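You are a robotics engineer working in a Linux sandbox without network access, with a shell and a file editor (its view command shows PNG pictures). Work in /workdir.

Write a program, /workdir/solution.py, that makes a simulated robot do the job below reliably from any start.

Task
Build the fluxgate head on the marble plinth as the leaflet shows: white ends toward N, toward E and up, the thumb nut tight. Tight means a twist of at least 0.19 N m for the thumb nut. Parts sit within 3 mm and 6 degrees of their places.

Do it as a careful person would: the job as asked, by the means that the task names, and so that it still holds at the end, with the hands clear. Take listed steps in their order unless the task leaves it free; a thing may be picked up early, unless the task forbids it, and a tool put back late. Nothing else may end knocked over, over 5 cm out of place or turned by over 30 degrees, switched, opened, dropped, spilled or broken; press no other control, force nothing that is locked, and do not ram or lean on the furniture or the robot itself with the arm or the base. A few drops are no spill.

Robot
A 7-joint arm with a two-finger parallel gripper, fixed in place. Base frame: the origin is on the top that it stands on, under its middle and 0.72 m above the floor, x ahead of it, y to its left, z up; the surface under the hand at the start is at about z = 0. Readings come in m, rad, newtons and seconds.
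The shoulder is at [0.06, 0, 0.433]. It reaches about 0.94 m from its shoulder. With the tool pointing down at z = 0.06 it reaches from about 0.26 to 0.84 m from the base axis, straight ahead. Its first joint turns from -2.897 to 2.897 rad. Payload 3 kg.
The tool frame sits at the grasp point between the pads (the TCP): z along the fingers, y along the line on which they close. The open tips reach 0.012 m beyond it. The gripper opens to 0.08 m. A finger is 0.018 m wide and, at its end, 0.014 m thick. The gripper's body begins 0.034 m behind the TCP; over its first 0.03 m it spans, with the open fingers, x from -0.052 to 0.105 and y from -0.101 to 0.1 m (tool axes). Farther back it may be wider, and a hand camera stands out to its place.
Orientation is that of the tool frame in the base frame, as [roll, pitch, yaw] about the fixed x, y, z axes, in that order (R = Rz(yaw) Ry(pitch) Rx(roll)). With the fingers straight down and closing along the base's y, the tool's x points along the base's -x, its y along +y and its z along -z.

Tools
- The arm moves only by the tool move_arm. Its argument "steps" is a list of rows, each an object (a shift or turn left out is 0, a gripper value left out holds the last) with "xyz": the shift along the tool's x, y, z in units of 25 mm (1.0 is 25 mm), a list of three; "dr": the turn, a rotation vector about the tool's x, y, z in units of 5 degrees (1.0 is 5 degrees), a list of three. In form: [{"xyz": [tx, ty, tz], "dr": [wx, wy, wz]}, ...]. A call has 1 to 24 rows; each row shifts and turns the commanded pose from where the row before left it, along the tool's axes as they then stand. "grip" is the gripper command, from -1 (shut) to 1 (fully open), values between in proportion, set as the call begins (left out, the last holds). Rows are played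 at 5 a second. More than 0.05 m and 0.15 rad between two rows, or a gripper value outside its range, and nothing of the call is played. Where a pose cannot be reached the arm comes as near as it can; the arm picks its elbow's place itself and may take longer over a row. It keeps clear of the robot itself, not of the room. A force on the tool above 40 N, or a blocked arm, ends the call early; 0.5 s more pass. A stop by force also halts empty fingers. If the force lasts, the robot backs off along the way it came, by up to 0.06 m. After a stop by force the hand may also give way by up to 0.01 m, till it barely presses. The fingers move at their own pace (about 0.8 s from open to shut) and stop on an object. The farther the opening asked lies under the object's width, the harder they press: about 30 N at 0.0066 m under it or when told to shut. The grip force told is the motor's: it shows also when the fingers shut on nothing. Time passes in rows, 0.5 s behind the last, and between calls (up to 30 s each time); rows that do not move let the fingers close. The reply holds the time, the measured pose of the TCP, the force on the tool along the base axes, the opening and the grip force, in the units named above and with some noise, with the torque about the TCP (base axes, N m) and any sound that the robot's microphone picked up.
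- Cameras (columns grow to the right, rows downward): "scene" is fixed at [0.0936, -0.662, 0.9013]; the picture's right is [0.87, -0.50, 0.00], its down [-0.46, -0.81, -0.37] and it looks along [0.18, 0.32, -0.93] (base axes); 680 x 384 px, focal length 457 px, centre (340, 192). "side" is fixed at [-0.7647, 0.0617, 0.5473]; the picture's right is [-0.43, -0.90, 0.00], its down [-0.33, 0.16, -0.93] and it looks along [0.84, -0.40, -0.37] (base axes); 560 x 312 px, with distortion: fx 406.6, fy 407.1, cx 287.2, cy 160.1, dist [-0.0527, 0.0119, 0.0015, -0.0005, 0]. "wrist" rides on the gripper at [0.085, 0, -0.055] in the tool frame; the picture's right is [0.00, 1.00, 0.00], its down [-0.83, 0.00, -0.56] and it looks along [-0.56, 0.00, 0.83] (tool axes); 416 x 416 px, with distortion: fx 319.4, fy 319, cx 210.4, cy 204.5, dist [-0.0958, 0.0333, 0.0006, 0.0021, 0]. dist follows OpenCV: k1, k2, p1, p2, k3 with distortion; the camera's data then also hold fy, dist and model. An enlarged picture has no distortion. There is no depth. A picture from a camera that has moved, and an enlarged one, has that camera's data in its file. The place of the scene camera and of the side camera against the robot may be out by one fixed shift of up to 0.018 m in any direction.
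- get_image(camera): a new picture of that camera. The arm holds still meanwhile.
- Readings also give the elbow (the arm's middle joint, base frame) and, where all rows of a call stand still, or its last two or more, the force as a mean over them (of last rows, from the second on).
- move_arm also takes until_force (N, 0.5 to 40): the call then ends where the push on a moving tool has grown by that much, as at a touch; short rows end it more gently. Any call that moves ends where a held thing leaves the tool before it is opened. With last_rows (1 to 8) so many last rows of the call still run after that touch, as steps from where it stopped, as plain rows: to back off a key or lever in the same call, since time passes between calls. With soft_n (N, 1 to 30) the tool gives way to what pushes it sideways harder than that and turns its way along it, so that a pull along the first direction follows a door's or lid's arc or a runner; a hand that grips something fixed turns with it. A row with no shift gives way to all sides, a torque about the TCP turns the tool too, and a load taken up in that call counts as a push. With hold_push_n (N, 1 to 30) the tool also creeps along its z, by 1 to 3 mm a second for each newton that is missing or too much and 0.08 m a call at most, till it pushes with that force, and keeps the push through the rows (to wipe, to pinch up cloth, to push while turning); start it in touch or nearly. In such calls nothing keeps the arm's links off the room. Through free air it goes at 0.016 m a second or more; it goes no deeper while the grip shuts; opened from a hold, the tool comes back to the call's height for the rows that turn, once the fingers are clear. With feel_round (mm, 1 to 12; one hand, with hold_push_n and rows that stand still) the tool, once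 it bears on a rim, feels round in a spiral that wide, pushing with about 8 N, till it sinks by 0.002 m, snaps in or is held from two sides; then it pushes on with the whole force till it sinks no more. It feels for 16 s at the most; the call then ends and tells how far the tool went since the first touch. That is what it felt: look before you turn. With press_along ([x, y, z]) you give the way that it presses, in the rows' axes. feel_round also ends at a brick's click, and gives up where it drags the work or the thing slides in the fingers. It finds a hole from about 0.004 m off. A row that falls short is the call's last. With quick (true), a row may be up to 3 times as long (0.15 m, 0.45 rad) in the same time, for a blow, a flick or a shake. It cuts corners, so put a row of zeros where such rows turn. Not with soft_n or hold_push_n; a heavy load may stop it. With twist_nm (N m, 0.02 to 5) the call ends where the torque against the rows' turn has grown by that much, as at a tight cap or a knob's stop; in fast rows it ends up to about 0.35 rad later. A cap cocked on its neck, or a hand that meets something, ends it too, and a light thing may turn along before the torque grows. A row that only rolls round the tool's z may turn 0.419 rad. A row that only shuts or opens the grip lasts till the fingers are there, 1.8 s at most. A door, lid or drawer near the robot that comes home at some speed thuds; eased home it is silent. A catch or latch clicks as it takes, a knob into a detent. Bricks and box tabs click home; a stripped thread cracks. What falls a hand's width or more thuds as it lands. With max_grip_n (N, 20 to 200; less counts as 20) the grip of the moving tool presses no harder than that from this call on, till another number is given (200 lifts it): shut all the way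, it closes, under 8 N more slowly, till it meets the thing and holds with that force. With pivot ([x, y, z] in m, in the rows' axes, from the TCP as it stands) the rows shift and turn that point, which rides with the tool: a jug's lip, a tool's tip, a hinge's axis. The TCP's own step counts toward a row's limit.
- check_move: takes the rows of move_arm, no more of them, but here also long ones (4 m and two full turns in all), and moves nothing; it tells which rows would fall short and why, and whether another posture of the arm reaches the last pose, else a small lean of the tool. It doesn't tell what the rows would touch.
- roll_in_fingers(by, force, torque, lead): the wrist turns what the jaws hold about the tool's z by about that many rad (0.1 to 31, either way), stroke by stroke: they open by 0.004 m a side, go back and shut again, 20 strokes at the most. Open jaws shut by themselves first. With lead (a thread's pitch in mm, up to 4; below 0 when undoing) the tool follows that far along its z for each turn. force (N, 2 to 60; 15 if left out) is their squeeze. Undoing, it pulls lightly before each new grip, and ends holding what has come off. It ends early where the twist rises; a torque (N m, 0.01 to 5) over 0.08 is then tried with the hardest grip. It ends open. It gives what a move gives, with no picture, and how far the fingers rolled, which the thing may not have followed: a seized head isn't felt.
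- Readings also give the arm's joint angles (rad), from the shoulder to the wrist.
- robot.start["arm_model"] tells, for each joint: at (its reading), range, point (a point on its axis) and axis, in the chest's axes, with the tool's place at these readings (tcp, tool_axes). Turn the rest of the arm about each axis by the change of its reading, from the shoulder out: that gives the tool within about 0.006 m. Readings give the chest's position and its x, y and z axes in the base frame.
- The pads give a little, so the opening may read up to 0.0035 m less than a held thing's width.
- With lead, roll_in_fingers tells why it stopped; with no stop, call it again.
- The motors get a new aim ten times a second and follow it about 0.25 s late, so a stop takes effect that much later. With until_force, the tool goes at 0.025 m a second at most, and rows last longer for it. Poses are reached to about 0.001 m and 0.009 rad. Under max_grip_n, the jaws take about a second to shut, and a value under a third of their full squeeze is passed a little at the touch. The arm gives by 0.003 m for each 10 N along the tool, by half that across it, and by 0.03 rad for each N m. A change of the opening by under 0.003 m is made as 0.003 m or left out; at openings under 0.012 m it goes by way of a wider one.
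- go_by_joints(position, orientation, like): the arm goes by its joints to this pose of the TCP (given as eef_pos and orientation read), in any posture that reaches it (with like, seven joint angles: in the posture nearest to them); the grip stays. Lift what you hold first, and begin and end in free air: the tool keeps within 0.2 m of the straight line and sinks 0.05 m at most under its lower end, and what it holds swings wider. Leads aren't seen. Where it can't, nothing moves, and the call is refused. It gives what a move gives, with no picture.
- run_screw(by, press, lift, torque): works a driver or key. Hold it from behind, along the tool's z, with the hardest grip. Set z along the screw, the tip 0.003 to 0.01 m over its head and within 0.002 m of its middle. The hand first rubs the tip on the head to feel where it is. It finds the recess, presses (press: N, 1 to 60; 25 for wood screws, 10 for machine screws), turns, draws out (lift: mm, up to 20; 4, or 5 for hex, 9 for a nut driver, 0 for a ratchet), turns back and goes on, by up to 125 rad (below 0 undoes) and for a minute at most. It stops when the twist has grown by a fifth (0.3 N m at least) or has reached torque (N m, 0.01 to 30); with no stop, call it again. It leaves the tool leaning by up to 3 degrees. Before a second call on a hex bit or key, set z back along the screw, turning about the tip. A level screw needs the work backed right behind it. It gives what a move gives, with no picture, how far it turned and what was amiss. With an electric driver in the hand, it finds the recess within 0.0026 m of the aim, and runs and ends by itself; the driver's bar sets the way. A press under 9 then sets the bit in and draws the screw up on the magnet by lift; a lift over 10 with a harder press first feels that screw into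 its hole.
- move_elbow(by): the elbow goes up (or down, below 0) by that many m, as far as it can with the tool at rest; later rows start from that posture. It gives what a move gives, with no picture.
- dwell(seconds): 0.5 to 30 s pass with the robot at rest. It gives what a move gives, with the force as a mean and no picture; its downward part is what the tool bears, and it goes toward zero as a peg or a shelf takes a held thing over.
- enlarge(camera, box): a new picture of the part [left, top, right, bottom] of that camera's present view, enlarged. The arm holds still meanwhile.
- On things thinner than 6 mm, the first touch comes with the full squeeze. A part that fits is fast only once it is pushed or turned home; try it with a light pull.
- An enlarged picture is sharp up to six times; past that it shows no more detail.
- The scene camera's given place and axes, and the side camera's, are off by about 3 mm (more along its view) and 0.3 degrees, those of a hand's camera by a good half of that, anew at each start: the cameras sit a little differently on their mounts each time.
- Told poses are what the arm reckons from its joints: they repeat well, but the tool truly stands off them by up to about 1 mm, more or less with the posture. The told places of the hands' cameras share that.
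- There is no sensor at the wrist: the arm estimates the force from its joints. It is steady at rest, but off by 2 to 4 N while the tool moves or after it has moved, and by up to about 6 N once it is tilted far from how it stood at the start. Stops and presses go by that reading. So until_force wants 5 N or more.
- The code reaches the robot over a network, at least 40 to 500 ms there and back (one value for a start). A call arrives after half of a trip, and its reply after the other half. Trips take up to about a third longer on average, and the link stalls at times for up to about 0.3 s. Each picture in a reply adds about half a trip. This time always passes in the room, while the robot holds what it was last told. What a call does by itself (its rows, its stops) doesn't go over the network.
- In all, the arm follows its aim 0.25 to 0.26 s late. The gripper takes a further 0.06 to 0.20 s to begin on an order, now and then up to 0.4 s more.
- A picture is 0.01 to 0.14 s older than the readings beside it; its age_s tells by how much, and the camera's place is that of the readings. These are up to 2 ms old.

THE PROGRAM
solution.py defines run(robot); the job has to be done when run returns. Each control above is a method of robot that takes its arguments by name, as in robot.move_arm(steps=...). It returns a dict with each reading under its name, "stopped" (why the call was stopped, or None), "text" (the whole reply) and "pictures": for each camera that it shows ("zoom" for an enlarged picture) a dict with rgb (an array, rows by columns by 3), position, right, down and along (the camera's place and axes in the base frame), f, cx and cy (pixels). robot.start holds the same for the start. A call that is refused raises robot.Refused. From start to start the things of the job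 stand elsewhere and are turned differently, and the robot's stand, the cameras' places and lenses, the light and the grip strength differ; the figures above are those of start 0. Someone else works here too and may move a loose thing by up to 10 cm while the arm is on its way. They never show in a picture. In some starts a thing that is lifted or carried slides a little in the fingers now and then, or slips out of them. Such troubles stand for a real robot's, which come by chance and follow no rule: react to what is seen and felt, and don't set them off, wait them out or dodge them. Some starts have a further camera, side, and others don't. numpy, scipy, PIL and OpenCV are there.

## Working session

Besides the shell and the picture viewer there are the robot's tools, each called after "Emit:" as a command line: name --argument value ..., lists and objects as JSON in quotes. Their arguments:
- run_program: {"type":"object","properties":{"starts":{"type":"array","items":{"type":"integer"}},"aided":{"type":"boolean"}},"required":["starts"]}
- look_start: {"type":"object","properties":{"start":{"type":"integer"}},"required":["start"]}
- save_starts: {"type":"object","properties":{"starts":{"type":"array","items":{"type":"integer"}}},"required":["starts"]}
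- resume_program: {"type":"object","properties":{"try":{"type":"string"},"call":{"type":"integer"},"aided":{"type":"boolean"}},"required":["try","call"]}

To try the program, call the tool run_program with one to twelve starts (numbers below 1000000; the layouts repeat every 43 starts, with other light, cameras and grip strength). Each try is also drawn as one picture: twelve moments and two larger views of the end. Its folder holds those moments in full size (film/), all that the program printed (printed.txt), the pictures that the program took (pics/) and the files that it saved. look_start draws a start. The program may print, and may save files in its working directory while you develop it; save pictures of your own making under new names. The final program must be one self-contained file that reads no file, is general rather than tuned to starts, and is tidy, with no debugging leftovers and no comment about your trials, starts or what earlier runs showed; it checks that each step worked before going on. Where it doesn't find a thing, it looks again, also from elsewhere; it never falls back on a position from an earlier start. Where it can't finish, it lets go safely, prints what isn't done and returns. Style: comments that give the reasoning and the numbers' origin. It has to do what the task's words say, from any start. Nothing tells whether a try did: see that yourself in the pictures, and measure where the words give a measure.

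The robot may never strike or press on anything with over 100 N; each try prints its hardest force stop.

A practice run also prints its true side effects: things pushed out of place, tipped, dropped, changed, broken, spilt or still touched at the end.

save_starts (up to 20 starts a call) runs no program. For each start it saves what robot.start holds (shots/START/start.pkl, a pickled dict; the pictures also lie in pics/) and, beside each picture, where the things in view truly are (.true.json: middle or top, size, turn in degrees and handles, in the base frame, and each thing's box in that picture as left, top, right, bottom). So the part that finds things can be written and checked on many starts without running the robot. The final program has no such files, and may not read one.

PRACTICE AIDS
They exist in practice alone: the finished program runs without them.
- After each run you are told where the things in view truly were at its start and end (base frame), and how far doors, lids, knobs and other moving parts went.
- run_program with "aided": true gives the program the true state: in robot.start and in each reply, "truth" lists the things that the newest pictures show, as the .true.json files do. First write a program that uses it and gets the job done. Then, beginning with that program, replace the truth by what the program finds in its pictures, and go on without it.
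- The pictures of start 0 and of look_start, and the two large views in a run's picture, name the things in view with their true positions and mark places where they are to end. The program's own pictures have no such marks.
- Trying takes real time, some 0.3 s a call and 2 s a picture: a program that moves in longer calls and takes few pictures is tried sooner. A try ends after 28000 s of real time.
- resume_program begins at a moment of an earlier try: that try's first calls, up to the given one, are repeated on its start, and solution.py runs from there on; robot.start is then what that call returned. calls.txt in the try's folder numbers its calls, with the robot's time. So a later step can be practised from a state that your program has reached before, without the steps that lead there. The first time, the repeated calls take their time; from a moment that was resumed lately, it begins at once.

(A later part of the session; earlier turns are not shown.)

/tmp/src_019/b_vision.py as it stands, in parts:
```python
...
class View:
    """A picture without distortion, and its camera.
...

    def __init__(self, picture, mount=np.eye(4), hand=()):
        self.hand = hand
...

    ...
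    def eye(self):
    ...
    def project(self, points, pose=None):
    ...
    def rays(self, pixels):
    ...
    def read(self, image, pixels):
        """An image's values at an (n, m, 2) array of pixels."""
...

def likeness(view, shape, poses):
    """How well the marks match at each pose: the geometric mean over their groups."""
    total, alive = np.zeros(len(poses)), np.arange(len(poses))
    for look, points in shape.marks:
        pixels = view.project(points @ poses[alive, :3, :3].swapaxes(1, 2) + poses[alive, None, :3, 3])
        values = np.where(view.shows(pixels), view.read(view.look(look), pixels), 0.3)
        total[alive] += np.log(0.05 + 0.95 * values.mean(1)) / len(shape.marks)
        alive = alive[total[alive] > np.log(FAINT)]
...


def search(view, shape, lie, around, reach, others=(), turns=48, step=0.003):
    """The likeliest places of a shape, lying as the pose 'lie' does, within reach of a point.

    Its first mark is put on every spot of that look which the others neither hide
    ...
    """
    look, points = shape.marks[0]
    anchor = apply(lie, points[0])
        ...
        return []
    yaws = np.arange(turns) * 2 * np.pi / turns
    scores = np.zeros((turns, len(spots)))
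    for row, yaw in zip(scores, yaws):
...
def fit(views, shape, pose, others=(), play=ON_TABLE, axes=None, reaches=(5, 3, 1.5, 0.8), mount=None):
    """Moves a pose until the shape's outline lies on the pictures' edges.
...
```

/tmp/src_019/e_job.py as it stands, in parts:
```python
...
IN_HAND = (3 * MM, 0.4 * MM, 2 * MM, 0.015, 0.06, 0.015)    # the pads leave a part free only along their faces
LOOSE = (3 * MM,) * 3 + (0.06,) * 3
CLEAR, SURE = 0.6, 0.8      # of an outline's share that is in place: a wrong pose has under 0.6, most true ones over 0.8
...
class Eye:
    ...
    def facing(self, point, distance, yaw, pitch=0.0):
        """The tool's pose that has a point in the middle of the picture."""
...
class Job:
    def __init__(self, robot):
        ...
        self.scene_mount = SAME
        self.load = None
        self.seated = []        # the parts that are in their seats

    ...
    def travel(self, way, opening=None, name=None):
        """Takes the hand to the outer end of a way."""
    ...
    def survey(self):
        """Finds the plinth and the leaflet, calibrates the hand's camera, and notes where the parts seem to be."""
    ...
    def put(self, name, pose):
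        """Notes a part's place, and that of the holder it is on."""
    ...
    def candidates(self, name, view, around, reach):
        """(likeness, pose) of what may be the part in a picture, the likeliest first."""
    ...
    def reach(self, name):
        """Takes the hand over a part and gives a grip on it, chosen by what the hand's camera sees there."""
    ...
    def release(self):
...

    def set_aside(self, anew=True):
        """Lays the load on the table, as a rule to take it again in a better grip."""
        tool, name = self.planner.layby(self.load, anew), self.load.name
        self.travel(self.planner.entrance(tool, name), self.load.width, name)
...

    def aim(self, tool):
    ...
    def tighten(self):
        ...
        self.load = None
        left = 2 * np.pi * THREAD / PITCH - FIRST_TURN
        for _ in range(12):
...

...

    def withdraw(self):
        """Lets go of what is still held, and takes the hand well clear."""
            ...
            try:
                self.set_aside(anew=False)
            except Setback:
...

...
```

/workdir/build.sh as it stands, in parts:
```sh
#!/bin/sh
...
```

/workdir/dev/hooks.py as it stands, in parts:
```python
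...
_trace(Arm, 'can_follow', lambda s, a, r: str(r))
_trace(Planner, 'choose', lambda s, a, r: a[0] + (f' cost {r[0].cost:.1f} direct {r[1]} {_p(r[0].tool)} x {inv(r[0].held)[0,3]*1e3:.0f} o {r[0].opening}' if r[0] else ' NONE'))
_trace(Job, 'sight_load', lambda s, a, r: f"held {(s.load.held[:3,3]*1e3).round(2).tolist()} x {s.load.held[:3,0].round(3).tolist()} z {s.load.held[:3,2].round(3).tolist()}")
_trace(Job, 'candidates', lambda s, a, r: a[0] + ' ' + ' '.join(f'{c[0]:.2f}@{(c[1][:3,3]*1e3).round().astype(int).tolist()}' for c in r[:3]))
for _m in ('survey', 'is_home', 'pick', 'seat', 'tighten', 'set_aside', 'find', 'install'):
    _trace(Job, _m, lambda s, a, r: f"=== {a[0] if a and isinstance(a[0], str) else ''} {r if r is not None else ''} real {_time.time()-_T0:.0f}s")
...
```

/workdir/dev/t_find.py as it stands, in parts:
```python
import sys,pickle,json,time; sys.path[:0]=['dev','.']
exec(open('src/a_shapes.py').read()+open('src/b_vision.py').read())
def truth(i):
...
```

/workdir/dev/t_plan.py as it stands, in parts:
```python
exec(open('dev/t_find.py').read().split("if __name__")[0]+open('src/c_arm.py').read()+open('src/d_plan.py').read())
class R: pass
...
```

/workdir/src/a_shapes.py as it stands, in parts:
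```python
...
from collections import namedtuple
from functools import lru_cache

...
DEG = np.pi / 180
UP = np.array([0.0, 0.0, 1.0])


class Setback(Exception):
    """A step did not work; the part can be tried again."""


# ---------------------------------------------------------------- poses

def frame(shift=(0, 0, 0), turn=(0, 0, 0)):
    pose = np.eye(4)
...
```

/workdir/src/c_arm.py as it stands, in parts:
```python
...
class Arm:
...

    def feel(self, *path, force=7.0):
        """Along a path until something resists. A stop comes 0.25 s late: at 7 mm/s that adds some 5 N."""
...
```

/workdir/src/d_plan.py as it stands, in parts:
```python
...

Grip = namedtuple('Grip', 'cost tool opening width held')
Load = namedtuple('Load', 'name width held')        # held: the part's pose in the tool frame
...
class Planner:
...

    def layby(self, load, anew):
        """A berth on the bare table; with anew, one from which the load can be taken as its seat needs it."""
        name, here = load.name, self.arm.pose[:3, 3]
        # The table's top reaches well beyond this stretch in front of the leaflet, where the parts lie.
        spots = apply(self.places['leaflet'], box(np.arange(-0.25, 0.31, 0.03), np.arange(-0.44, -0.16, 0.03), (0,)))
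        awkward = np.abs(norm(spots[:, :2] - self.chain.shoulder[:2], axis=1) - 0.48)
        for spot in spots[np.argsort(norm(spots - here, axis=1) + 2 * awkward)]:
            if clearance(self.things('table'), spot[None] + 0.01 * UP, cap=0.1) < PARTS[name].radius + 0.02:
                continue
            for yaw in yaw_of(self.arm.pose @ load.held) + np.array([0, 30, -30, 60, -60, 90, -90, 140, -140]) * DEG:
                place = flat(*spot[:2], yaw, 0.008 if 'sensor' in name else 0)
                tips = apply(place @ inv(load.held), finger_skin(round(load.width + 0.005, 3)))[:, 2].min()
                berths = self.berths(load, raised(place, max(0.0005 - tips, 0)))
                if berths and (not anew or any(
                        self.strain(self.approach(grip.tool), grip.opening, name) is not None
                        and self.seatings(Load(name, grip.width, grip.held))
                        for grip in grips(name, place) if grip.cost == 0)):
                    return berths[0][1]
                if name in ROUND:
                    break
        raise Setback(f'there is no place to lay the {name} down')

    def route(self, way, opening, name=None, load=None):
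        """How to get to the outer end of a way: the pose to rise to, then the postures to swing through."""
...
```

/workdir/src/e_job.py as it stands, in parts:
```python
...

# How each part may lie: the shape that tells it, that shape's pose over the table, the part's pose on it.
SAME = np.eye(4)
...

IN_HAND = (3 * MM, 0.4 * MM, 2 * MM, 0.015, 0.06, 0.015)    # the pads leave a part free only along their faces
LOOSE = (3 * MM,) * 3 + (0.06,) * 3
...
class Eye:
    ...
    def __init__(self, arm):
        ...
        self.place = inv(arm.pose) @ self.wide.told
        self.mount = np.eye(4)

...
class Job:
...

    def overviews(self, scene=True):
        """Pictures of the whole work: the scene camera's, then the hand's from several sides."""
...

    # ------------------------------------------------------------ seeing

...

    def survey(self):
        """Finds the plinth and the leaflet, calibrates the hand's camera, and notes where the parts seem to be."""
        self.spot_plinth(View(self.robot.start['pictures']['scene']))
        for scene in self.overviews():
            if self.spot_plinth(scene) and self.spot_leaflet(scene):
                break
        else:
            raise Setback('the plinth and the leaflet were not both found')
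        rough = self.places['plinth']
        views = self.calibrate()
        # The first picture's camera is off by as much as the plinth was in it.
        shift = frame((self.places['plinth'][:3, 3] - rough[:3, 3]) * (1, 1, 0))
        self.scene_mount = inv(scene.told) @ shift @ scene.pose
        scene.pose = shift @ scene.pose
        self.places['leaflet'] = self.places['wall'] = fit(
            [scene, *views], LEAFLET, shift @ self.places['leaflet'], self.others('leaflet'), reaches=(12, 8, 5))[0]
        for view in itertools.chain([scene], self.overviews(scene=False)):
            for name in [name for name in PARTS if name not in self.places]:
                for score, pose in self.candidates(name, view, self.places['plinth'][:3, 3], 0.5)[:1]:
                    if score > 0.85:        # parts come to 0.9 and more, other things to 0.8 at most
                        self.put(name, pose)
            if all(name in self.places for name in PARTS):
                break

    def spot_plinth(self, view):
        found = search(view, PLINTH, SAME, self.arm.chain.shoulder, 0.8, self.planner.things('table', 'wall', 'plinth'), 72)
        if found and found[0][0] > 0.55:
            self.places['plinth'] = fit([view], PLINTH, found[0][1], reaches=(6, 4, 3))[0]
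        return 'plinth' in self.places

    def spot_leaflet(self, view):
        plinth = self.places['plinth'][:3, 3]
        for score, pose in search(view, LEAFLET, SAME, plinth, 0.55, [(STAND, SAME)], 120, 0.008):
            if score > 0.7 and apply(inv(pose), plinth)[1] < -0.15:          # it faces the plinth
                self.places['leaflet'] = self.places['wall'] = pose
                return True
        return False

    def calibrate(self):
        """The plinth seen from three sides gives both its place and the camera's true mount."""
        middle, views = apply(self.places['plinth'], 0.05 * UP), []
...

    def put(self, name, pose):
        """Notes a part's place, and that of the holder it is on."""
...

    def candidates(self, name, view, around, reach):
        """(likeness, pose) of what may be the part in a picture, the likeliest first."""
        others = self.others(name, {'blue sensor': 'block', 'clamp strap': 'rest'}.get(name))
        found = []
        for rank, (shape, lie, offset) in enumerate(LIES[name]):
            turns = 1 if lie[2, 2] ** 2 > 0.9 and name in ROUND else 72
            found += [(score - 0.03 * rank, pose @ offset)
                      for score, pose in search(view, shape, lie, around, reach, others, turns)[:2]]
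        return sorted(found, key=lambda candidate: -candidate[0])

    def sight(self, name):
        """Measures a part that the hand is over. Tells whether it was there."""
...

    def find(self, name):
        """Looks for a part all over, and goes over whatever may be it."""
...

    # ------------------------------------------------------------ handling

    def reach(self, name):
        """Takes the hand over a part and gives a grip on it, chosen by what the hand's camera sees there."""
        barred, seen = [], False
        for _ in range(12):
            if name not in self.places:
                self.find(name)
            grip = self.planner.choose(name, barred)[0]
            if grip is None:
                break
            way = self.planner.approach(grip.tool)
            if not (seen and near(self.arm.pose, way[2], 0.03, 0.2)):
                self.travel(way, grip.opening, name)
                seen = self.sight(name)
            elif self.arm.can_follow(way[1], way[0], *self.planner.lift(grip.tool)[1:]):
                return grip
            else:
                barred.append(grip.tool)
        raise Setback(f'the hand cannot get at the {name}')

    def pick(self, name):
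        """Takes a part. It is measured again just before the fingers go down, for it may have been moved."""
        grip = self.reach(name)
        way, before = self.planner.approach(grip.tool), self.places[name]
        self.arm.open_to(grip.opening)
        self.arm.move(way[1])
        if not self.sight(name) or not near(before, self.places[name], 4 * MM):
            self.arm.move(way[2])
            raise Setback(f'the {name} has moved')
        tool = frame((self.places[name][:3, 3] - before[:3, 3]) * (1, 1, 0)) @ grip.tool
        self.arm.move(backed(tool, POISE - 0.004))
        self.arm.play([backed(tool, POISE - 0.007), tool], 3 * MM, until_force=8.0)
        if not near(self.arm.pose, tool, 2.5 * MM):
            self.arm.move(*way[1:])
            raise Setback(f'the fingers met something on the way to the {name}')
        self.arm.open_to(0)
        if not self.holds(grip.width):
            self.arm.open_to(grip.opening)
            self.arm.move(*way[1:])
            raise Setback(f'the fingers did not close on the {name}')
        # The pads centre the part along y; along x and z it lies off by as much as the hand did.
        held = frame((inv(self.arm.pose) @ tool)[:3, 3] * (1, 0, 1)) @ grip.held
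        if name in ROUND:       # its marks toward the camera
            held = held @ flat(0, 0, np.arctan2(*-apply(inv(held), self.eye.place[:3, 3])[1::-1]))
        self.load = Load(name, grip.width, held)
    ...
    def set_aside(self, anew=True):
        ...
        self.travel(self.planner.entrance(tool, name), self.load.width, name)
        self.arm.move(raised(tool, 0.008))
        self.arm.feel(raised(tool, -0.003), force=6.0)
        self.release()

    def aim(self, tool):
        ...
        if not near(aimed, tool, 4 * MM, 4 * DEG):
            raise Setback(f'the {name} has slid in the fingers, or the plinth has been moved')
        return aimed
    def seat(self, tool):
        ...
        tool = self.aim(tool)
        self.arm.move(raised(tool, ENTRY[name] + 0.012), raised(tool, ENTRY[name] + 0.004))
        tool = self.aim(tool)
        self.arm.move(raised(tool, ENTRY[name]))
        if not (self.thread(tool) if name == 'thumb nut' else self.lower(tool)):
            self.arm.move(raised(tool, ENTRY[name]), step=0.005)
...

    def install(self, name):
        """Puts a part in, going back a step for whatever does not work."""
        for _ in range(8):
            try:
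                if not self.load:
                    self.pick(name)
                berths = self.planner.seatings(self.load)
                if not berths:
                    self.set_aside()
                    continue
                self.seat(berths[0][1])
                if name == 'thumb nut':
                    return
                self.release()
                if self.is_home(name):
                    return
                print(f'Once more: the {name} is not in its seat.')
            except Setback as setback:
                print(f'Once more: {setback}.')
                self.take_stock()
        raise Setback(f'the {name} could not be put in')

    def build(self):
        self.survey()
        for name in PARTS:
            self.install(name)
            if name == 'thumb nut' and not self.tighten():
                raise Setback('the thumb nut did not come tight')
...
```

```bash
cd /workdir && python - <<'E'
def sub(s,a,b,n=1):
    assert s.count(a)>=1,a
    return s.replace(a,b)
def between(s,a,b,new):
    i=s.index(a); j=s.index(b,i); return s[:i]+new+s[j:]

p='src/a_shapes.py'; s=open(p).read()
s=sub(s,'''    """A step did not work; the part can be tried again."""
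''','''    """A step did not work; the part can be tried again."""


class Misgrip(Setback):
    """The part has to be laid down and taken anew."""
''')
s=sub(s,'''UP = np.array([0.0, 0.0, 1.0])
''','''UP = np.array([0.0, 0.0, 1.0])
SAME = np.eye(4)
''')
open(p,'w').write(s)

p='src/b_vision.py'; s=open(p).read()
s=sub(s,"mount=np.eye(4), hand=()","mount=SAME, hand=()")
s=sub(s,"def likeness(view, shape, poses):","def likeness(view, marks, poses):")
s=sub(s,"for look, points in shape.marks:","for look, points in marks:")
s=sub(s,"/ len(shape.marks)","/ len(marks)")
s=sub(s,'''def search(view, shape, lie, around, reach, others=(), turns=48, step=0.003):
    """The likeliest places of a shape, lying as the pose 'lie' does, within reach of a point.
''','''def all_round(count):
    return np.arange(count) * 2 * np.pi / count


def search(view, marks, lie, yaws, around, reach, others, step=0.003):
    """The likeliest places of a thing that lies as the pose 'lie' does but for a yaw, within reach of a point.
''')
s=sub(s,"look, points = shape.marks[0]","look, points = marks[0]")
s=sub(s,'''    yaws = np.arange(turns) * 2 * np.pi / turns
    scores = np.zeros((turns, len(spots)))''','''    scores = np.zeros((len(yaws), len(spots)))''')
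s=sub(s,"likeness(view, shape, poses)","likeness(view, marks, poses)")
open(p,'w').write(s)

p='src/c_arm.py'; s=open(p).read()
s=sub(s,'''    def feel(self, *path''','''    def creep(self, *path):
        """Close to other things: at 25 mm/s, and ready to stop at a touch. The force reads up to 6 N off."""
        self.move(*path, until_force=10.0)

    def feel(self, *path''')
open(p,'w').write(s)

p='src/d_plan.py'; s=open(p).read()
s=sub(s,'''Grip = namedtuple(''','''# How each part can lie on the bare table, the handiest way first.
ON_SIDE = frame(turn=(0, np.pi / 2, 0))
LIES = {'red sensor': [frame(0.008 * UP)], 'green sensor': [frame(0.008 * UP)],
        'blue sensor': [SAME, raised(ON_SIDE, 0.008)], 'clamp strap': [SAME], 'thumb nut': [SAME]}

Grip = namedtuple(''')
s=between(s,"    def layby(self","    def route(self",'''    def layby(self, load, anew):
        """A berth on the bare table; with anew, one from which the load can be taken as its seat needs it."""
        name, here = load.name, self.arm.pose[:3, 3]
        # The table's top reaches well beyond this stretch in front of the leaflet, where the parts lie.
        spots = apply(self.places['leaflet'], box(np.arange(-0.25, 0.31, 0.03), np.arange(-0.44, -0.16, 0.03), (0,)))
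        awkward = np.abs(norm(spots[:, :2] - self.chain.shoulder[:2], axis=1) - 0.48)
        spots = [spot for spot in spots[np.argsort(norm(spots - here, axis=1) + 2 * awkward)]
                 if clearance(self.things('table'), spot[None] + 0.01 * UP, cap=0.1) > PARTS[name].radius + 0.02]
        yaws = yaw_of(self.arm.pose @ load.held) + np.array([0, 30, -30, 60, -60, 90, -90, 140, -140]) * DEG
        for lie, spot in itertools.product(LIES[name], spots):
            for yaw in yaws[:1] if name in ROUND and abs(lie[2, 2]) > 0.9 else yaws:
                place = flat(*spot[:2], yaw) @ lie @ frame(-PARTS[name].middle * (1, 1, 0))
                # After a deep hold the fingertips reach the table first, and the part falls the last millimetres.
                tips = apply(place @ inv(load.held), finger_skin(round(load.width + 0.005, 3)))[:, 2].min()
                berths = self.berths(load, raised(place, 0 if name in ROUND else max(0.0005 - tips, 0)))
                if berths and (not anew or any(
                        self.strain(self.approach(grip.tool), grip.opening, name) is not None
                        and self.seatings(Load(name, grip.width, grip.held))
                        for grip in itertools.takewhile(lambda grip: grip.cost < 0.2, grips(name, place)))):
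                    return berths[0][1]
        raise Setback(f'there is no place to lay the {name} down')

''')
open(p,'w').write(s)

p='src/e_job.py'; s=open(p).read()
s=between(s,"# How each part may lie","IN_HAND =",'''# What to look for: a shape, its pose over the table and the part's pose on it. At first the
# blue sensor stands in its block, and the strap lies on its rest.
SIGNS = {name: [(PARTS[name], lie, SAME) for lie in lies] for name, lies in LIES.items()}
SIGNS['blue sensor'].insert(0, (BLOCK, SAME, frame(0.005 * UP)))
SIGNS['clamp strap'].insert(0, (PARTS['clamp strap'], frame(0.014 * UP), SAME))
HOLDERS = {'blue sensor': 'block', 'clamp strap': 'rest'}

''')
s=sub(s,"self.mount = np.eye(4)","self.mount = SAME")
s=between(s,"    def overviews(self","    # ------------------------------------------------------------ seeing",'''    def look_at(self, point, distance, yaws, pitch=0.0):
        """Takes the hand's camera over a point, at the first of the tool's yaws that can be had. Tells if one could."""
        for yaw in yaws:
            try:
                self.travel([self.planner.aloft(self.eye.facing(point, distance, yaw, pitch), TRAVEL)])
            except Setback:
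                continue
            self.arm.rest()
            return True
        return False

    def overviews(self, scene=True):
        """Pictures of the whole work: the scene camera's, then the hand's from several sides."""
        def toward(turn):
            return flat(*self.arm.chain.shoulder[:2], max(bearing + turn * DEG, -150 * DEG))

        camera = View(self.robot.start['pictures']['scene']).pose
        bearing = self.arm.chain.bearing(self.places['plinth'][:3, 3] if 'plinth' in self.places
                                         else camera[:3, 3] - camera[:3, 2] * camera[2, 3] / camera[2, 2])
        if scene:
            # The arm steps aside to the right, over open floor; wall and leaflet are to the left.
            self.travel([toward(-80) @ frame((0.42, 0, 0.34)) @ pointing_down(np.pi)])
            yield View(self.robot.get_image(camera='scene')['pictures']['scene'], self.scene_mount)
        for turn, radius in itertools.product((0, -30, 25), (0.4, 0.65, 0.25)):
            if self.look_at(apply(toward(turn), (radius, 0, 0)), 0.42,
                            [yaw_of(toward(turn)) + (np.pi if radius > 0.3 else np.pi / 2)], 15 * DEG):
                yield self.eye.view()

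''')
s=between(s,"    def survey(self","    def put(self",'''    def survey(self):
        """Finds the plinth and the leaflet, calibrates the cameras, and notes where the parts seem to be."""
        self.spot_plinth(View(self.robot.start['pictures']['scene']))
        _, rough = self.overlook()
        for _ in range(4):
            views, before = self.calibrate(), rough
            plinth = self.places['plinth']
            scene, rough = self.overlook()
            if views and near(before, rough, 8 * MM):       # else someone has moved it meanwhile
                break
        else:
            raise Setback('the plinth could not be measured')
        # The scene camera is off by as much as the plinth is in its picture.
        shift = frame((plinth[:3, 3] - rough[:3, 3]) * (1, 1, 0))
        scene.pose = shift @ scene.pose
        if not scene.hand:
            self.scene_mount = inv(scene.told) @ scene.pose
        self.places['plinth'] = plinth
        self.places['leaflet'] = self.places['wall'] = fit(
            [scene, *views], LEAFLET, shift @ self.places['leaflet'], self.others('leaflet'), reaches=(12, 8, 5))[0]
        for view in itertools.chain([scene], self.overviews(scene=False)):
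            self.spot_parts(view)
            if all(name in self.places for name in PARTS):
                break

    def overlook(self):
        """A picture that shows the plinth and the leaflet, and the plinth's place in it."""
        for view in self.overviews():
            if self.spot_plinth(view) and (self.spot_leaflet(view) or 'leaflet' in self.places):
                return view, self.places['plinth']
        raise Setback('the plinth and the leaflet were not both found')

    def spot_plinth(self, view, known=False):
        """Seeks the plinth in a picture, and tells whether it is there.

        Once known it is sought only near its old heading, for half of it looks much the same after a quarter turn.
        """
        marks, yaws, others = PLINTH.marks, all_round(72), self.others('plinth', *self.seated)
        if known:
            yaws = yaw_of(self.places['plinth']) + np.arange(-40, 41, 4) * DEG
        for name in self.seated[-1:]:       # the topmost part's marks, for those that the parts cover
            marks = [(look, apply(SEATS[name], points)) for look, points in PARTS[name].marks] + marks[-4:]
        for _, guess in search(view, marks, SAME, yaws, self.arm.chain.shoulder, 0.8, others)[:2]:
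            on_it = [(PARTS[name], guess @ SEATS[name]) for name in self.seated]
            pose, share, _ = fit([view], PLINTH, guess, others + on_it, reaches=(6, 4, 3, 2, 1.5))
            if share > CLEAR:
                self.put_plinth(pose)
                return True
        return False

    def spot_leaflet(self, view):
        plinth = self.places['plinth'][:3, 3]
        for score, pose in search(view, LEAFLET.marks, SAME, all_round(120), plinth, 0.55, [(STAND, SAME)], 0.008):
            if score > 0.7 and apply(inv(pose), plinth)[1] < -0.15:          # it faces the plinth
                self.places['leaflet'] = self.places['wall'] = pose
                return True
        return False

    def spot_parts(self, view):
        """Notes the loose parts that an overview shows beyond doubt: they score 0.9 and more, other things 0.8 at most."""
        for name in PARTS:
            if name not in self.seated:
                for score, pose in self.candidates(name, view, self.places['plinth'][:3, 3], 0.5)[:1]:
                    if score > 0.85:
                        self.put(name, pose)

    def calibrate(self):
        """The plinth seen from three sides gives both its place and the camera's true mount. Gives the pictures."""
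        views = []
        for turns in ((180, 160, 200), (80, 100, 60, 120), (280, 260, 240)):
            middle = apply(self.places['plinth'], 0.05 * UP)
            if self.look_at(middle, 0.23, self.arm.chain.bearing(middle) + np.array(turns) * DEG):
                views.append(self.eye.view())
                if len(views) == 1 and not self.spot_plinth(views[0], known=True):
                    return []
        level = flat(*self.places['plinth'][:2, 3], yaw_of(self.places['plinth']))
        plinth, share, mount = fit(views, PLINTH, level, reaches=(5, 3, 2, 1.2, 0.8), mount=SAME)
        if share < CLEAR or len(views) < 2:
            return []
        self.places['plinth'], self.eye.mount = plinth, mount
        return views

    def sight_plinth(self, views):
        """Measures the plinth anew; if it is not where it was, finds it again."""
        old = self.places['plinth']
        pose, share, _ = fit(views, PLINTH, flat(*old[:2, 3], yaw_of(old)), self.others('plinth'))
        if share < CLEAR:
            for view in itertools.chain(views[:1], self.overviews(scene=not self.load)):
                if self.spot_plinth(view, known=True):
                    break
            raise Setback('the plinth was not where it had been')
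        self.put_plinth(pose)

    def put_plinth(self, pose):
        """Notes the plinth's place; what is already on it goes along."""
        self.places['plinth'] = pose
        self.places.update({name: pose @ SEATS[name] for name in self.seated})

''')
s=between(s,"    def candidates(self","    def sight(self",'''    def candidates(self, name, view, around, reach):
        """(likeness, pose) of what may be the part in a picture, the likeliest first."""
        others, found = self.others(name, HOLDERS.get(name)), []
        for rank, (shape, lie, offset) in enumerate(SIGNS[name]):
            yaws = all_round(1 if shape is BLOCK else 12 if name in ROUND and abs(lie[2, 2]) > 0.9 else 72)
            found += [(score - 0.03 * rank, pose @ offset)
                      for score, pose in search(view, shape.marks, lie, yaws, around, reach, others)[:2]]
        return sorted(found, key=lambda candidate: -candidate[0])

''')
s=between(s,"    def find(self","    # ------------------------------------------------------------ handling",'''    def visit(self, name):
        """Goes over the place noted for a part, as the best grip there needs it, and tells whether the part is there."""
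        grip, middle = self.planner.choose(name), apply(self.places[name], PARTS[name].middle)
        if grip:
            self.travel(self.planner.approach(grip.tool), grip.opening, name)
        elif not self.look_at(middle, 0.23, self.arm.chain.bearing(middle) + np.pi + all_round(8)):
            del self.places[name]
            return False
        return self.sight(name)

    def find(self, name):
        """Looks over the whole work anew, and visits whatever may be the part."""
        for view in self.overviews():
            self.spot_plinth(view, known=True)
            self.spot_parts(view)
            for score, pose in self.candidates(name, view, self.places['plinth'][:3, 3], 0.55)[:2]:
                if score > 0.6:
                    self.put(name, pose)
                    if self.visit(name):
                        return
        raise Setback(f'the {name} is nowhere to be seen')

    def sight_load(self, views):
        """Measures how the part sits in the fingers, where it may have slid or swung."""
        name, tool = self.load.name, self.arm.pose
        shape = PARTS[name]
        pose, share, _ = fit(views, shape, tool @ self.load.held, self.others(name), IN_HAND, tool)
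        if share < SURE:
            slides = np.array([tool @ frame((x * MM, 0, z * MM), (0, swing * DEG, 0)) @ self.load.held
                               for x, z, swing in box(range(-30, 31, 3), range(-6, 13, 3), range(-60, 61, 5))])
            slid, better, _ = fit(views, shape, slides[likeness(views[0], shape.marks, slides).argmax()],
                                  self.others(name), IN_HAND, tool)
            if better > share + 0.08:
                pose, share = slid, better
        if share < CLEAR * 0.8:
            raise Misgrip(f'the {name} does not sit square in the fingers')
        self.load = self.load._replace(held=inv(tool) @ pose)

    def is_home(self, name):
        """Whether a part lies in its seat. One camera tells a distance along its sight only half as well."""
        self.arm.rest()
        shape, seat = PARTS[name], self.places['plinth'] @ SEATS[name]
        views = [self.eye.view(), self.eye.view(apply(seat, shape.corners))]
        self.sight_plinth(views)
        seat = self.places['plinth'] @ SEATS[name]
        pose, share, _ = fit(views, shape, seat, self.others(name), LOOSE)
        self.places[name] = pose
        off = apply(pose, shape.middle) - apply(seat, shape.middle)
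        sight = views[0].rays(views[0].project(apply(seat, [shape.middle])))[0]
        axis = 2 if name in ROUND else 0
        return (share > CLEAR and norm(off - sight * (off @ sight) / 2) < 2.5 * MM
                and angle(pose[:3, axis], seat[:3, axis]) < 5 * DEG)

''')
s=between(s,"    def reach(self","        self.arm.open_to(0)",'''    def reach(self, name):
        """Takes the hand over a part and gives a grip on it, chosen by what the hand's camera sees there."""
        if name not in self.places or not self.visit(name):
            self.find(name)
        barred = []
        for _ in range(10):
            grip = self.planner.choose(name, barred)
            if grip is None:
                break
            way = self.planner.approach(grip.tool)
            if not near(self.arm.pose, way[2], 0.03, 0.2):
                self.travel(way, grip.opening, name)
            if self.arm.can_follow(way[1], way[0], *self.planner.lift(grip.tool)[1:]):
                return grip
            barred.append(grip.tool)
        del self.places[name]
        raise Setback(f'the hand cannot get at the {name}')

    def close_in(self, name, grip):
        """Takes the open fingers down round a part. It is measured once more on the way, for it may have been moved."""
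        before = self.places[name]
        self.arm.open_to(grip.opening)
        self.arm.creep(backed(grip.tool, POISE))
        if not self.sight(name) or not near(before, self.places[name], 5 * MM):
            raise Setback(f'the {name} has moved')
        tool = frame((self.places[name][:3, 3] - before[:3, 3]) * (1, 1, 0)) @ grip.tool
        self.arm.creep(backed(tool, POISE - 0.004))
        self.arm.play([backed(tool, POISE - 0.007), tool], 3 * MM, until_force=8.0)
        if not near(self.arm.pose, tool, 2.5 * MM):
            raise Setback(f'the fingers met something on the way to the {name}')
        return tool

    def pick(self, name):
        grip = self.reach(name)
        try:
            tool = self.close_in(name, grip)
''')
s=sub(s,'''        self.arm.open_to(0)
        if not self.holds(grip.width):
            self.arm.open_to(grip.opening)
            self.arm.move(*way[1:])
            raise Setback(f'the fingers did not close on the {name}')
''','''            self.arm.open_to(0)
            if not self.holds(grip.width):
                self.arm.open_to(grip.opening)
                raise Setback(f'the fingers did not close on the {name}')
        except Setback:
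            self.places.pop(name, None)     # something is not as noted, so all is to be looked over again
            self.arm.move(*self.planner.approach(grip.tool)[1:])
            raise
''')
s=sub(s,'''        self.arm.move(raised(tool, 0.008))
        self.arm.feel(raised(tool, -0.003), force=6.0)
''','''        self.arm.feel(raised(tool, 0.04), raised(tool, -0.004), force=6.0)
''')
s=sub(s,'''        self.arm.move(raised(tool, ENTRY[name] + 0.012), raised(tool, ENTRY[name] + 0.004))
        tool = self.aim(tool)
        self.arm.move(raised(tool, ENTRY[name]))
''','''        self.arm.creep(raised(tool, ENTRY[name] + 0.03), raised(tool, ENTRY[name] + 0.004))
        tool = self.aim(tool)
        self.arm.creep(raised(tool, ENTRY[name]))
''')
s=sub(s,"raise Setback(f'the {name} has slid in the fingers, or the plinth has been moved')","raise Setback(f'the {name} has slid in the fingers, or the plinth has shifted')")
s=between(s,"    def install(self","    def build(self",'''    def install(self, name):
        """Puts a part in, going back a step for whatever does not work."""
        troubles = 0        # with the present grip
        for _ in range(12):
            try:
                if not self.load:
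                    troubles = 0
                    if name in self.placed and self.is_home(name):
                        return
                    self.placed.discard(name)
                    self.pick(name)
                berths = self.planner.seatings(self.load) if troubles < 3 else []
                if not berths:
                    self.set_aside()
                    continue
                self.seat(berths[0][1])
                if name == 'thumb nut':
                    return
                self.release()
                self.placed.add(name)
            except Setback as setback:
                print(f'Once more: {setback}.')
                troubles += 3 if isinstance(setback, Misgrip) else 1
                self.take_stock()
        raise Setback(f'the {name} could not be put in')

''')
open(p,'w').write(s)
E
```

```text
(no output)
```

```bash
cd /workdir && cat > dev/ed.py <<'E'
class Ed:
    def __init__(s,p): s.p=p; s.s=open(p).read()
    def sub(s,a,b):
        assert s.s.count(a)>=1,a
        s.s=s.s.replace(a,b); return s
    def between(s,a,b,new):
        i=s.s.index(a); j=s.s.index(b,i) if b else len(s.s); s.s=s.s[:i]+new+s.s[j:]; return s
    def save(s): open(s.p,'w').write(s.s)
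E
python - <<'E'
import sys; sys.path.insert(0,'dev')
from ed import Ed
e=Ed('src/d_plan.py')
e.between("    def layby(self","    def route(self",'''    def layby(self, load):
        """A berth on the bare table, if possible one from which a plain grip takes the load to its seat."""
        name, here = load.name, self.arm.pose[:3, 3]
        # The table's top reaches well beyond this stretch in front of the leaflet, where the parts lie.
        spots = apply(self.places['leaflet'], box(np.arange(-0.25, 0.31, 0.04), np.arange(-0.44, -0.16, 0.04), (0,)))
        awkward = np.abs(norm(spots[:, :2] - self.chain.shoulder[:2], axis=1) - 0.48)
        spots = [spot for spot in spots[np.argsort(norm(spots - here, axis=1) + 2 * awkward)]
                 if clearance(self.things('table'), spot[None] + 0.01 * UP, cap=0.1) > PARTS[name].radius + 0.02]
        yaws = yaw_of(self.arm.pose @ load.held) + np.array([0, 30, -30, 60, -60, 90, -90, 140, -140]) * DEG
        found = []
        for lie, spot in itertools.product(LIES[name], spots[:20]):
            for yaw in yaws[:1] if name in ROUND and abs(lie[2, 2]) > 0.9 else yaws:
                place = flat(*spot[:2], yaw) @ frame(-apply(lie, PARTS[name].middle) * (1, 1, 0)) @ lie
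                # After a deep hold the fingertips reach the table first, and the part falls the last millimetres.
                tips = apply(place @ inv(load.held), finger_skin(round(load.width + 0.005, 3)))[:, 2].min()
                for _, tool in self.berths(load, raised(place, 0 if name in ROUND else max(0.0005 - tips, 0)))[:1]:
                    if any(self.strain(self.approach(grip.tool), grip.opening, name) is not None
                           and self.seatings(Load(name, grip.width, grip.held))
                           for grip in itertools.takewhile(lambda grip: grip.cost < 0.2, grips(name, place))):
                        return tool
                    found.append(tool)
        if not found:
            raise Setback(f'there is no place to lay the {name} down')
        return found[0]

''').save()
e=Ed('src/e_job.py')
e.sub('''    def set_aside(self, anew=True):''','''    def set_aside(self):''')
e.sub("self.planner.layby(self.load, anew)","self.planner.layby(self.load)").sub("self.set_aside(anew=False)","self.set_aside()")
e.sub("self.arm.feel(raised(tool, 0.04), raised(tool, -0.004), force=6.0)","self.arm.feel(raised(tool, ENTRY[name]), raised(tool, -0.004), force=6.0)")
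e.sub('''            self.arm.move(*self.planner.approach(grip.tool)[1:])
            raise
''','''            _, poise, hover = self.planner.approach(grip.tool)
            self.arm.move(*([poise, hover] if self.arm.pose[2, 3] < poise[2, 3] else [hover]))
            raise
''')
e.sub('''        for _, guess in search(view, marks, SAME, yaws, self.arm.chain.shoulder, 0.8, others)[:2]:''','''        for score, guess in search(view, marks, SAME, yaws, self.arm.chain.shoulder, 0.8, others)[:2]:''')
e.sub('''            if share > CLEAR:
                self.put_plinth(pose)''','''            if share > CLEAR and (known or score > 0.55):
                self.put_plinth(pose)''')
e.between("    def is_home(self","    # ------------------------------------------------------------ handling",'''    def seems_home(self, name):
        """Whether a part lies in its seat. One camera tells a distance along its sight only half as well."""
        shape = PARTS[name]
        views = [self.eye.view(), self.eye.view(apply(self.places[name], shape.corners))]
        self.sight_plinth(views)
        seat = self.places[name]
        pose, share, _ = fit(views, shape, seat, self.others(name), LOOSE)
        self.places[name] = pose
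        middle = apply(seat, shape.middle)
        off, sight = apply(pose, shape.middle) - middle, (middle - views[0].eye) / norm(middle - views[0].eye)
        axis = 2 if name in ROUND else 0
        return (share > CLEAR and norm(off - sight * (off @ sight) / 2) < 2.5 * MM
                and angle(pose[:3, axis], seat[:3, axis]) < 5 * DEG)

    def confirm(self, name):
        """Looks at a part that was put in, in doubt from other sides too. Tells whether it counts as seated."""
        self.seated.append(name)
        self.arm.rest()
        heading = yaw_of(self.arm.pose)
        for turn in (0, 90, -90):
            middle = apply(self.places['plinth'] @ SEATS[name], PARTS[name].middle)
            if turn == 0 or self.look_at(middle, 0.2, heading + (turn + np.array([0, 30, -30])) * DEG):
                with suppress(Setback):
                    if self.seems_home(name):
                        return True
        self.seated.remove(name)
        return False

''')
e.between("    def install(self","    def withdraw(self",'''    def install(self, name):
        """Puts a part in, going back a step for whatever does not work. The nut is only started on its thread."""
        troubles = 0        # with the present grip
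        for _ in range(12):
            try:
                if not self.load:
                    troubles = 0
                    self.pick(name)
                berths = self.planner.seatings(self.load) if troubles < 3 else []
                if not berths:
                    self.set_aside()
                    continue
                self.seat(berths[0][1])
                if name == 'thumb nut':
                    return
                self.release()
                if self.confirm(name):
                    return
                print(f'Once more: the {name} is not in its seat.')
            except Setback as setback:
                print(f'Once more: {setback}.')
                troubles += 3 if isinstance(setback, Misgrip) else 1
                self.take_stock()
        raise Setback(f'the {name} could not be put in')

    def build(self):
        self.survey()
        for name in PARTS:
            self.install(name)
        if not self.tighten():
            raise Setback('the thumb nut did not come tight')
        self.release()
        if not self.confirm('thumb nut'):
            raise Setback('the thumb nut is not seen at its place')

''')
e.sub('''        self.load = None
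        left = 2 * np.pi''','''        left = 2 * np.pi''')
e.save()
Ed('src/a_shapes.py').sub("from functools import","from contextlib import suppress\nfrom functools import").save()
E
sed -n '/def release/,/def aim/p;/def tighten/,/def install/p;/def withdraw/,$p' src/e_job.py
```

```text
    def release(self):
        name, width, held = self.load
        self.places[name] = self.arm.pose @ held
        self.arm.open_to(width + 0.005)
        self.load = None
        self.arm.move(*self.planner.entrance(self.arm.pose, name)[1:], step=0.012)

    def set_aside(self):
        """Lays the load on the table, as a rule to take it again in a better grip."""
        tool, name = self.planner.layby(self.load), self.load.name
        self.travel(self.planner.entrance(tool, name), self.load.width, name)
        self.arm.feel(raised(tool, ENTRY[name]), raised(tool, -0.004), force=6.0)
        self.release()

    def aim(self, tool):
    def tighten(self):
        """Runs the threaded nut down, and tells whether it stopped at full depth with the twist asked for."""
        left = 2 * np.pi * THREAD / PITCH - FIRST_TURN
        for _ in range(12):
            # A call has time for 15 rad. The last has to begin well before the nut bears, to feel the twist rise.
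            stopped = self.arm.roll(min(left - 4, 12) if left > 6 else left + 6, torque=TWIST) or ''
            left -= abs(self.arm.reply['fingers rolled'])
            slipped = re.search(r'about ([\d.]+) N m', stopped)
            twist = TWIST if 'rose to the torque' in stopped else float(slipped[1]) if slipped else 0
            if twist > TIGHT + 0.03 and left < 2 * np.pi:
                return True
            if stopped or left < 0:         # it stuck too soon or the fingers slipped: back a little, and anew
                self.arm.roll(-1.5)
                left = max(left, 0) + 1.5
        return False

    # ------------------------------------------------------------ the steps

    def take_stock(self):
        """After a setback: notes whether the load is gone, and then takes the fingers up."""
        self.arm.rest()
        if self.load and not self.holds(self.load.width):
            self.load = None
            self.arm.play([raised(self.arm.pose, 0.03)], 0.01)

    def install(self, name):
    def withdraw(self):
        """Lets go of what is still held, and takes the hand well clear."""
        self.take_stock()
        if self.load:
            try:
                self.set_aside()
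            except Setback:
                self.arm.feel(raised(self.arm.pose, -self.arm.pose[2, 3]), force=6.0)
        if self.arm.reply['finger_force'] > 5:
            self.arm.open_to(self.arm.opening + 0.012)
        self.arm.play([raised(self.arm.pose, 0.03), self.planner.aloft(self.arm.pose, TRAVEL + 0.04)], 0.015)


def run(robot):
    job = Job(robot)
    try:
        job.build()
    except (Setback, robot.Refused) as setback:
        print(f'Stopped: {setback}.')
    job.withdraw()
    missing = [name for name in PARTS if name not in job.seated]
    print(f'Not done: {", ".join(missing)}.' if missing else 'The head is built and the thumb nut is tight.')
```

```bash
cd /workdir && python - <<'E'
import sys; sys.path.insert(0,'dev')
from ed import Ed
e=Ed('src/e_job.py')
e.sub('''        left = 2 * np.pi * THREAD''','''        self.load = None
        left = 2 * np.pi * THREAD''')
e.sub('''        self.release()
        if not self.confirm('thumb nut'):''','''        self.arm.move(*self.planner.entrance(self.arm.pose, 'thumb nut')[1:], step=0.012)
        if not self.confirm('thumb nut'):''')
e.sub('''        self.seated.append(name)
        self.arm.rest()
''','''        self.seated.append(name)
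        self.put_plinth(self.places['plinth'])
        self.arm.rest()
''')
e.save()
e=Ed('dev/hooks.py')
e.sub("""(f' cost {r[0].cost:.1f} direct {r[1]} {_p(r[0].tool)} x {inv(r[0].held)[0,3]*1e3:.0f} o {r[0].opening}' if r[0] else ' NONE')""","""(f' cost {r.cost:.1f} {_p(r.tool)} x {inv(r.held)[0,3]*1e3:.0f} o {r.opening}' if r else ' NONE')""")
e.sub("'survey', 'is_home',","'survey', 'seems_home', 'spot_plinth',")
e.save()
E
./build.sh dev/hooks.py && cat > dev/t_spot.py <<'E'
import sys,pickle,json,time; sys.path[:0]=['dev','.']
import glob
exec(''.join(open(f).read() for f in sorted(glob.glob('src/*.py'))))
exec('def truth'+open('dev/t_find.py').read().split('def truth')[1].split('if __name__')[0])
class R: pass
for i in range(20):
    r=R(); r.start=pickle.load(open(f'shots/{i}/start.pkl','rb')); j=Job(r); T=truth(i); t0=time.time()
    ok=j.spot_plinth(View(r.start['pictures']['scene']))
    print(i,ok,ok and (((j.places['plinth']-T['marble plinth'])[:2,3]*1e3).round().tolist(),round((yaw_of(j.places['plinth'])-yaw_of(T['marble plinth']))/DEG)),f'{time.time()-t0:.0f}s',end=' | ')
E
python dev/t_spot.py
```

```text
0 True ([-10.0, -8.0], 0) 0s | 1 True ([-16.0, -7.0], 0) 0s | 2 True ([-10.0, 1.0], 0) 0s | 3 True ([-4.0, -7.0], 0) 0s | 4 True ([6.0, -10.0], 0) 0s | 5 True ([-1.0, -12.0], 0) 0s | 6 True ([-3.0, -14.0], 0) 0s | 7 True ([13.0, 0.0], 0) 0s | 8 True ([-8.0, 0.0], 0) 0s | 9 True ([12.0, 8.0], 0) 0s | 10 True ([-6.0, 14.0], 0) 0s | 11 True ([8.0, -16.0], 0) 0s | 12 False False 0s | 13 True ([5.0, -8.0], 0) 0s | 14 True ([11.0, -19.0], 0) 0s | 15 True ([-4.0, -14.0], 0) 0s | 16 True ([11.0, -6.0], 0) 0s | 17 False False 0s | 18 True ([11.0, 7.0], 0) 0s | 19 True ([-17.0, -1.0], 0) 0s | 
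```

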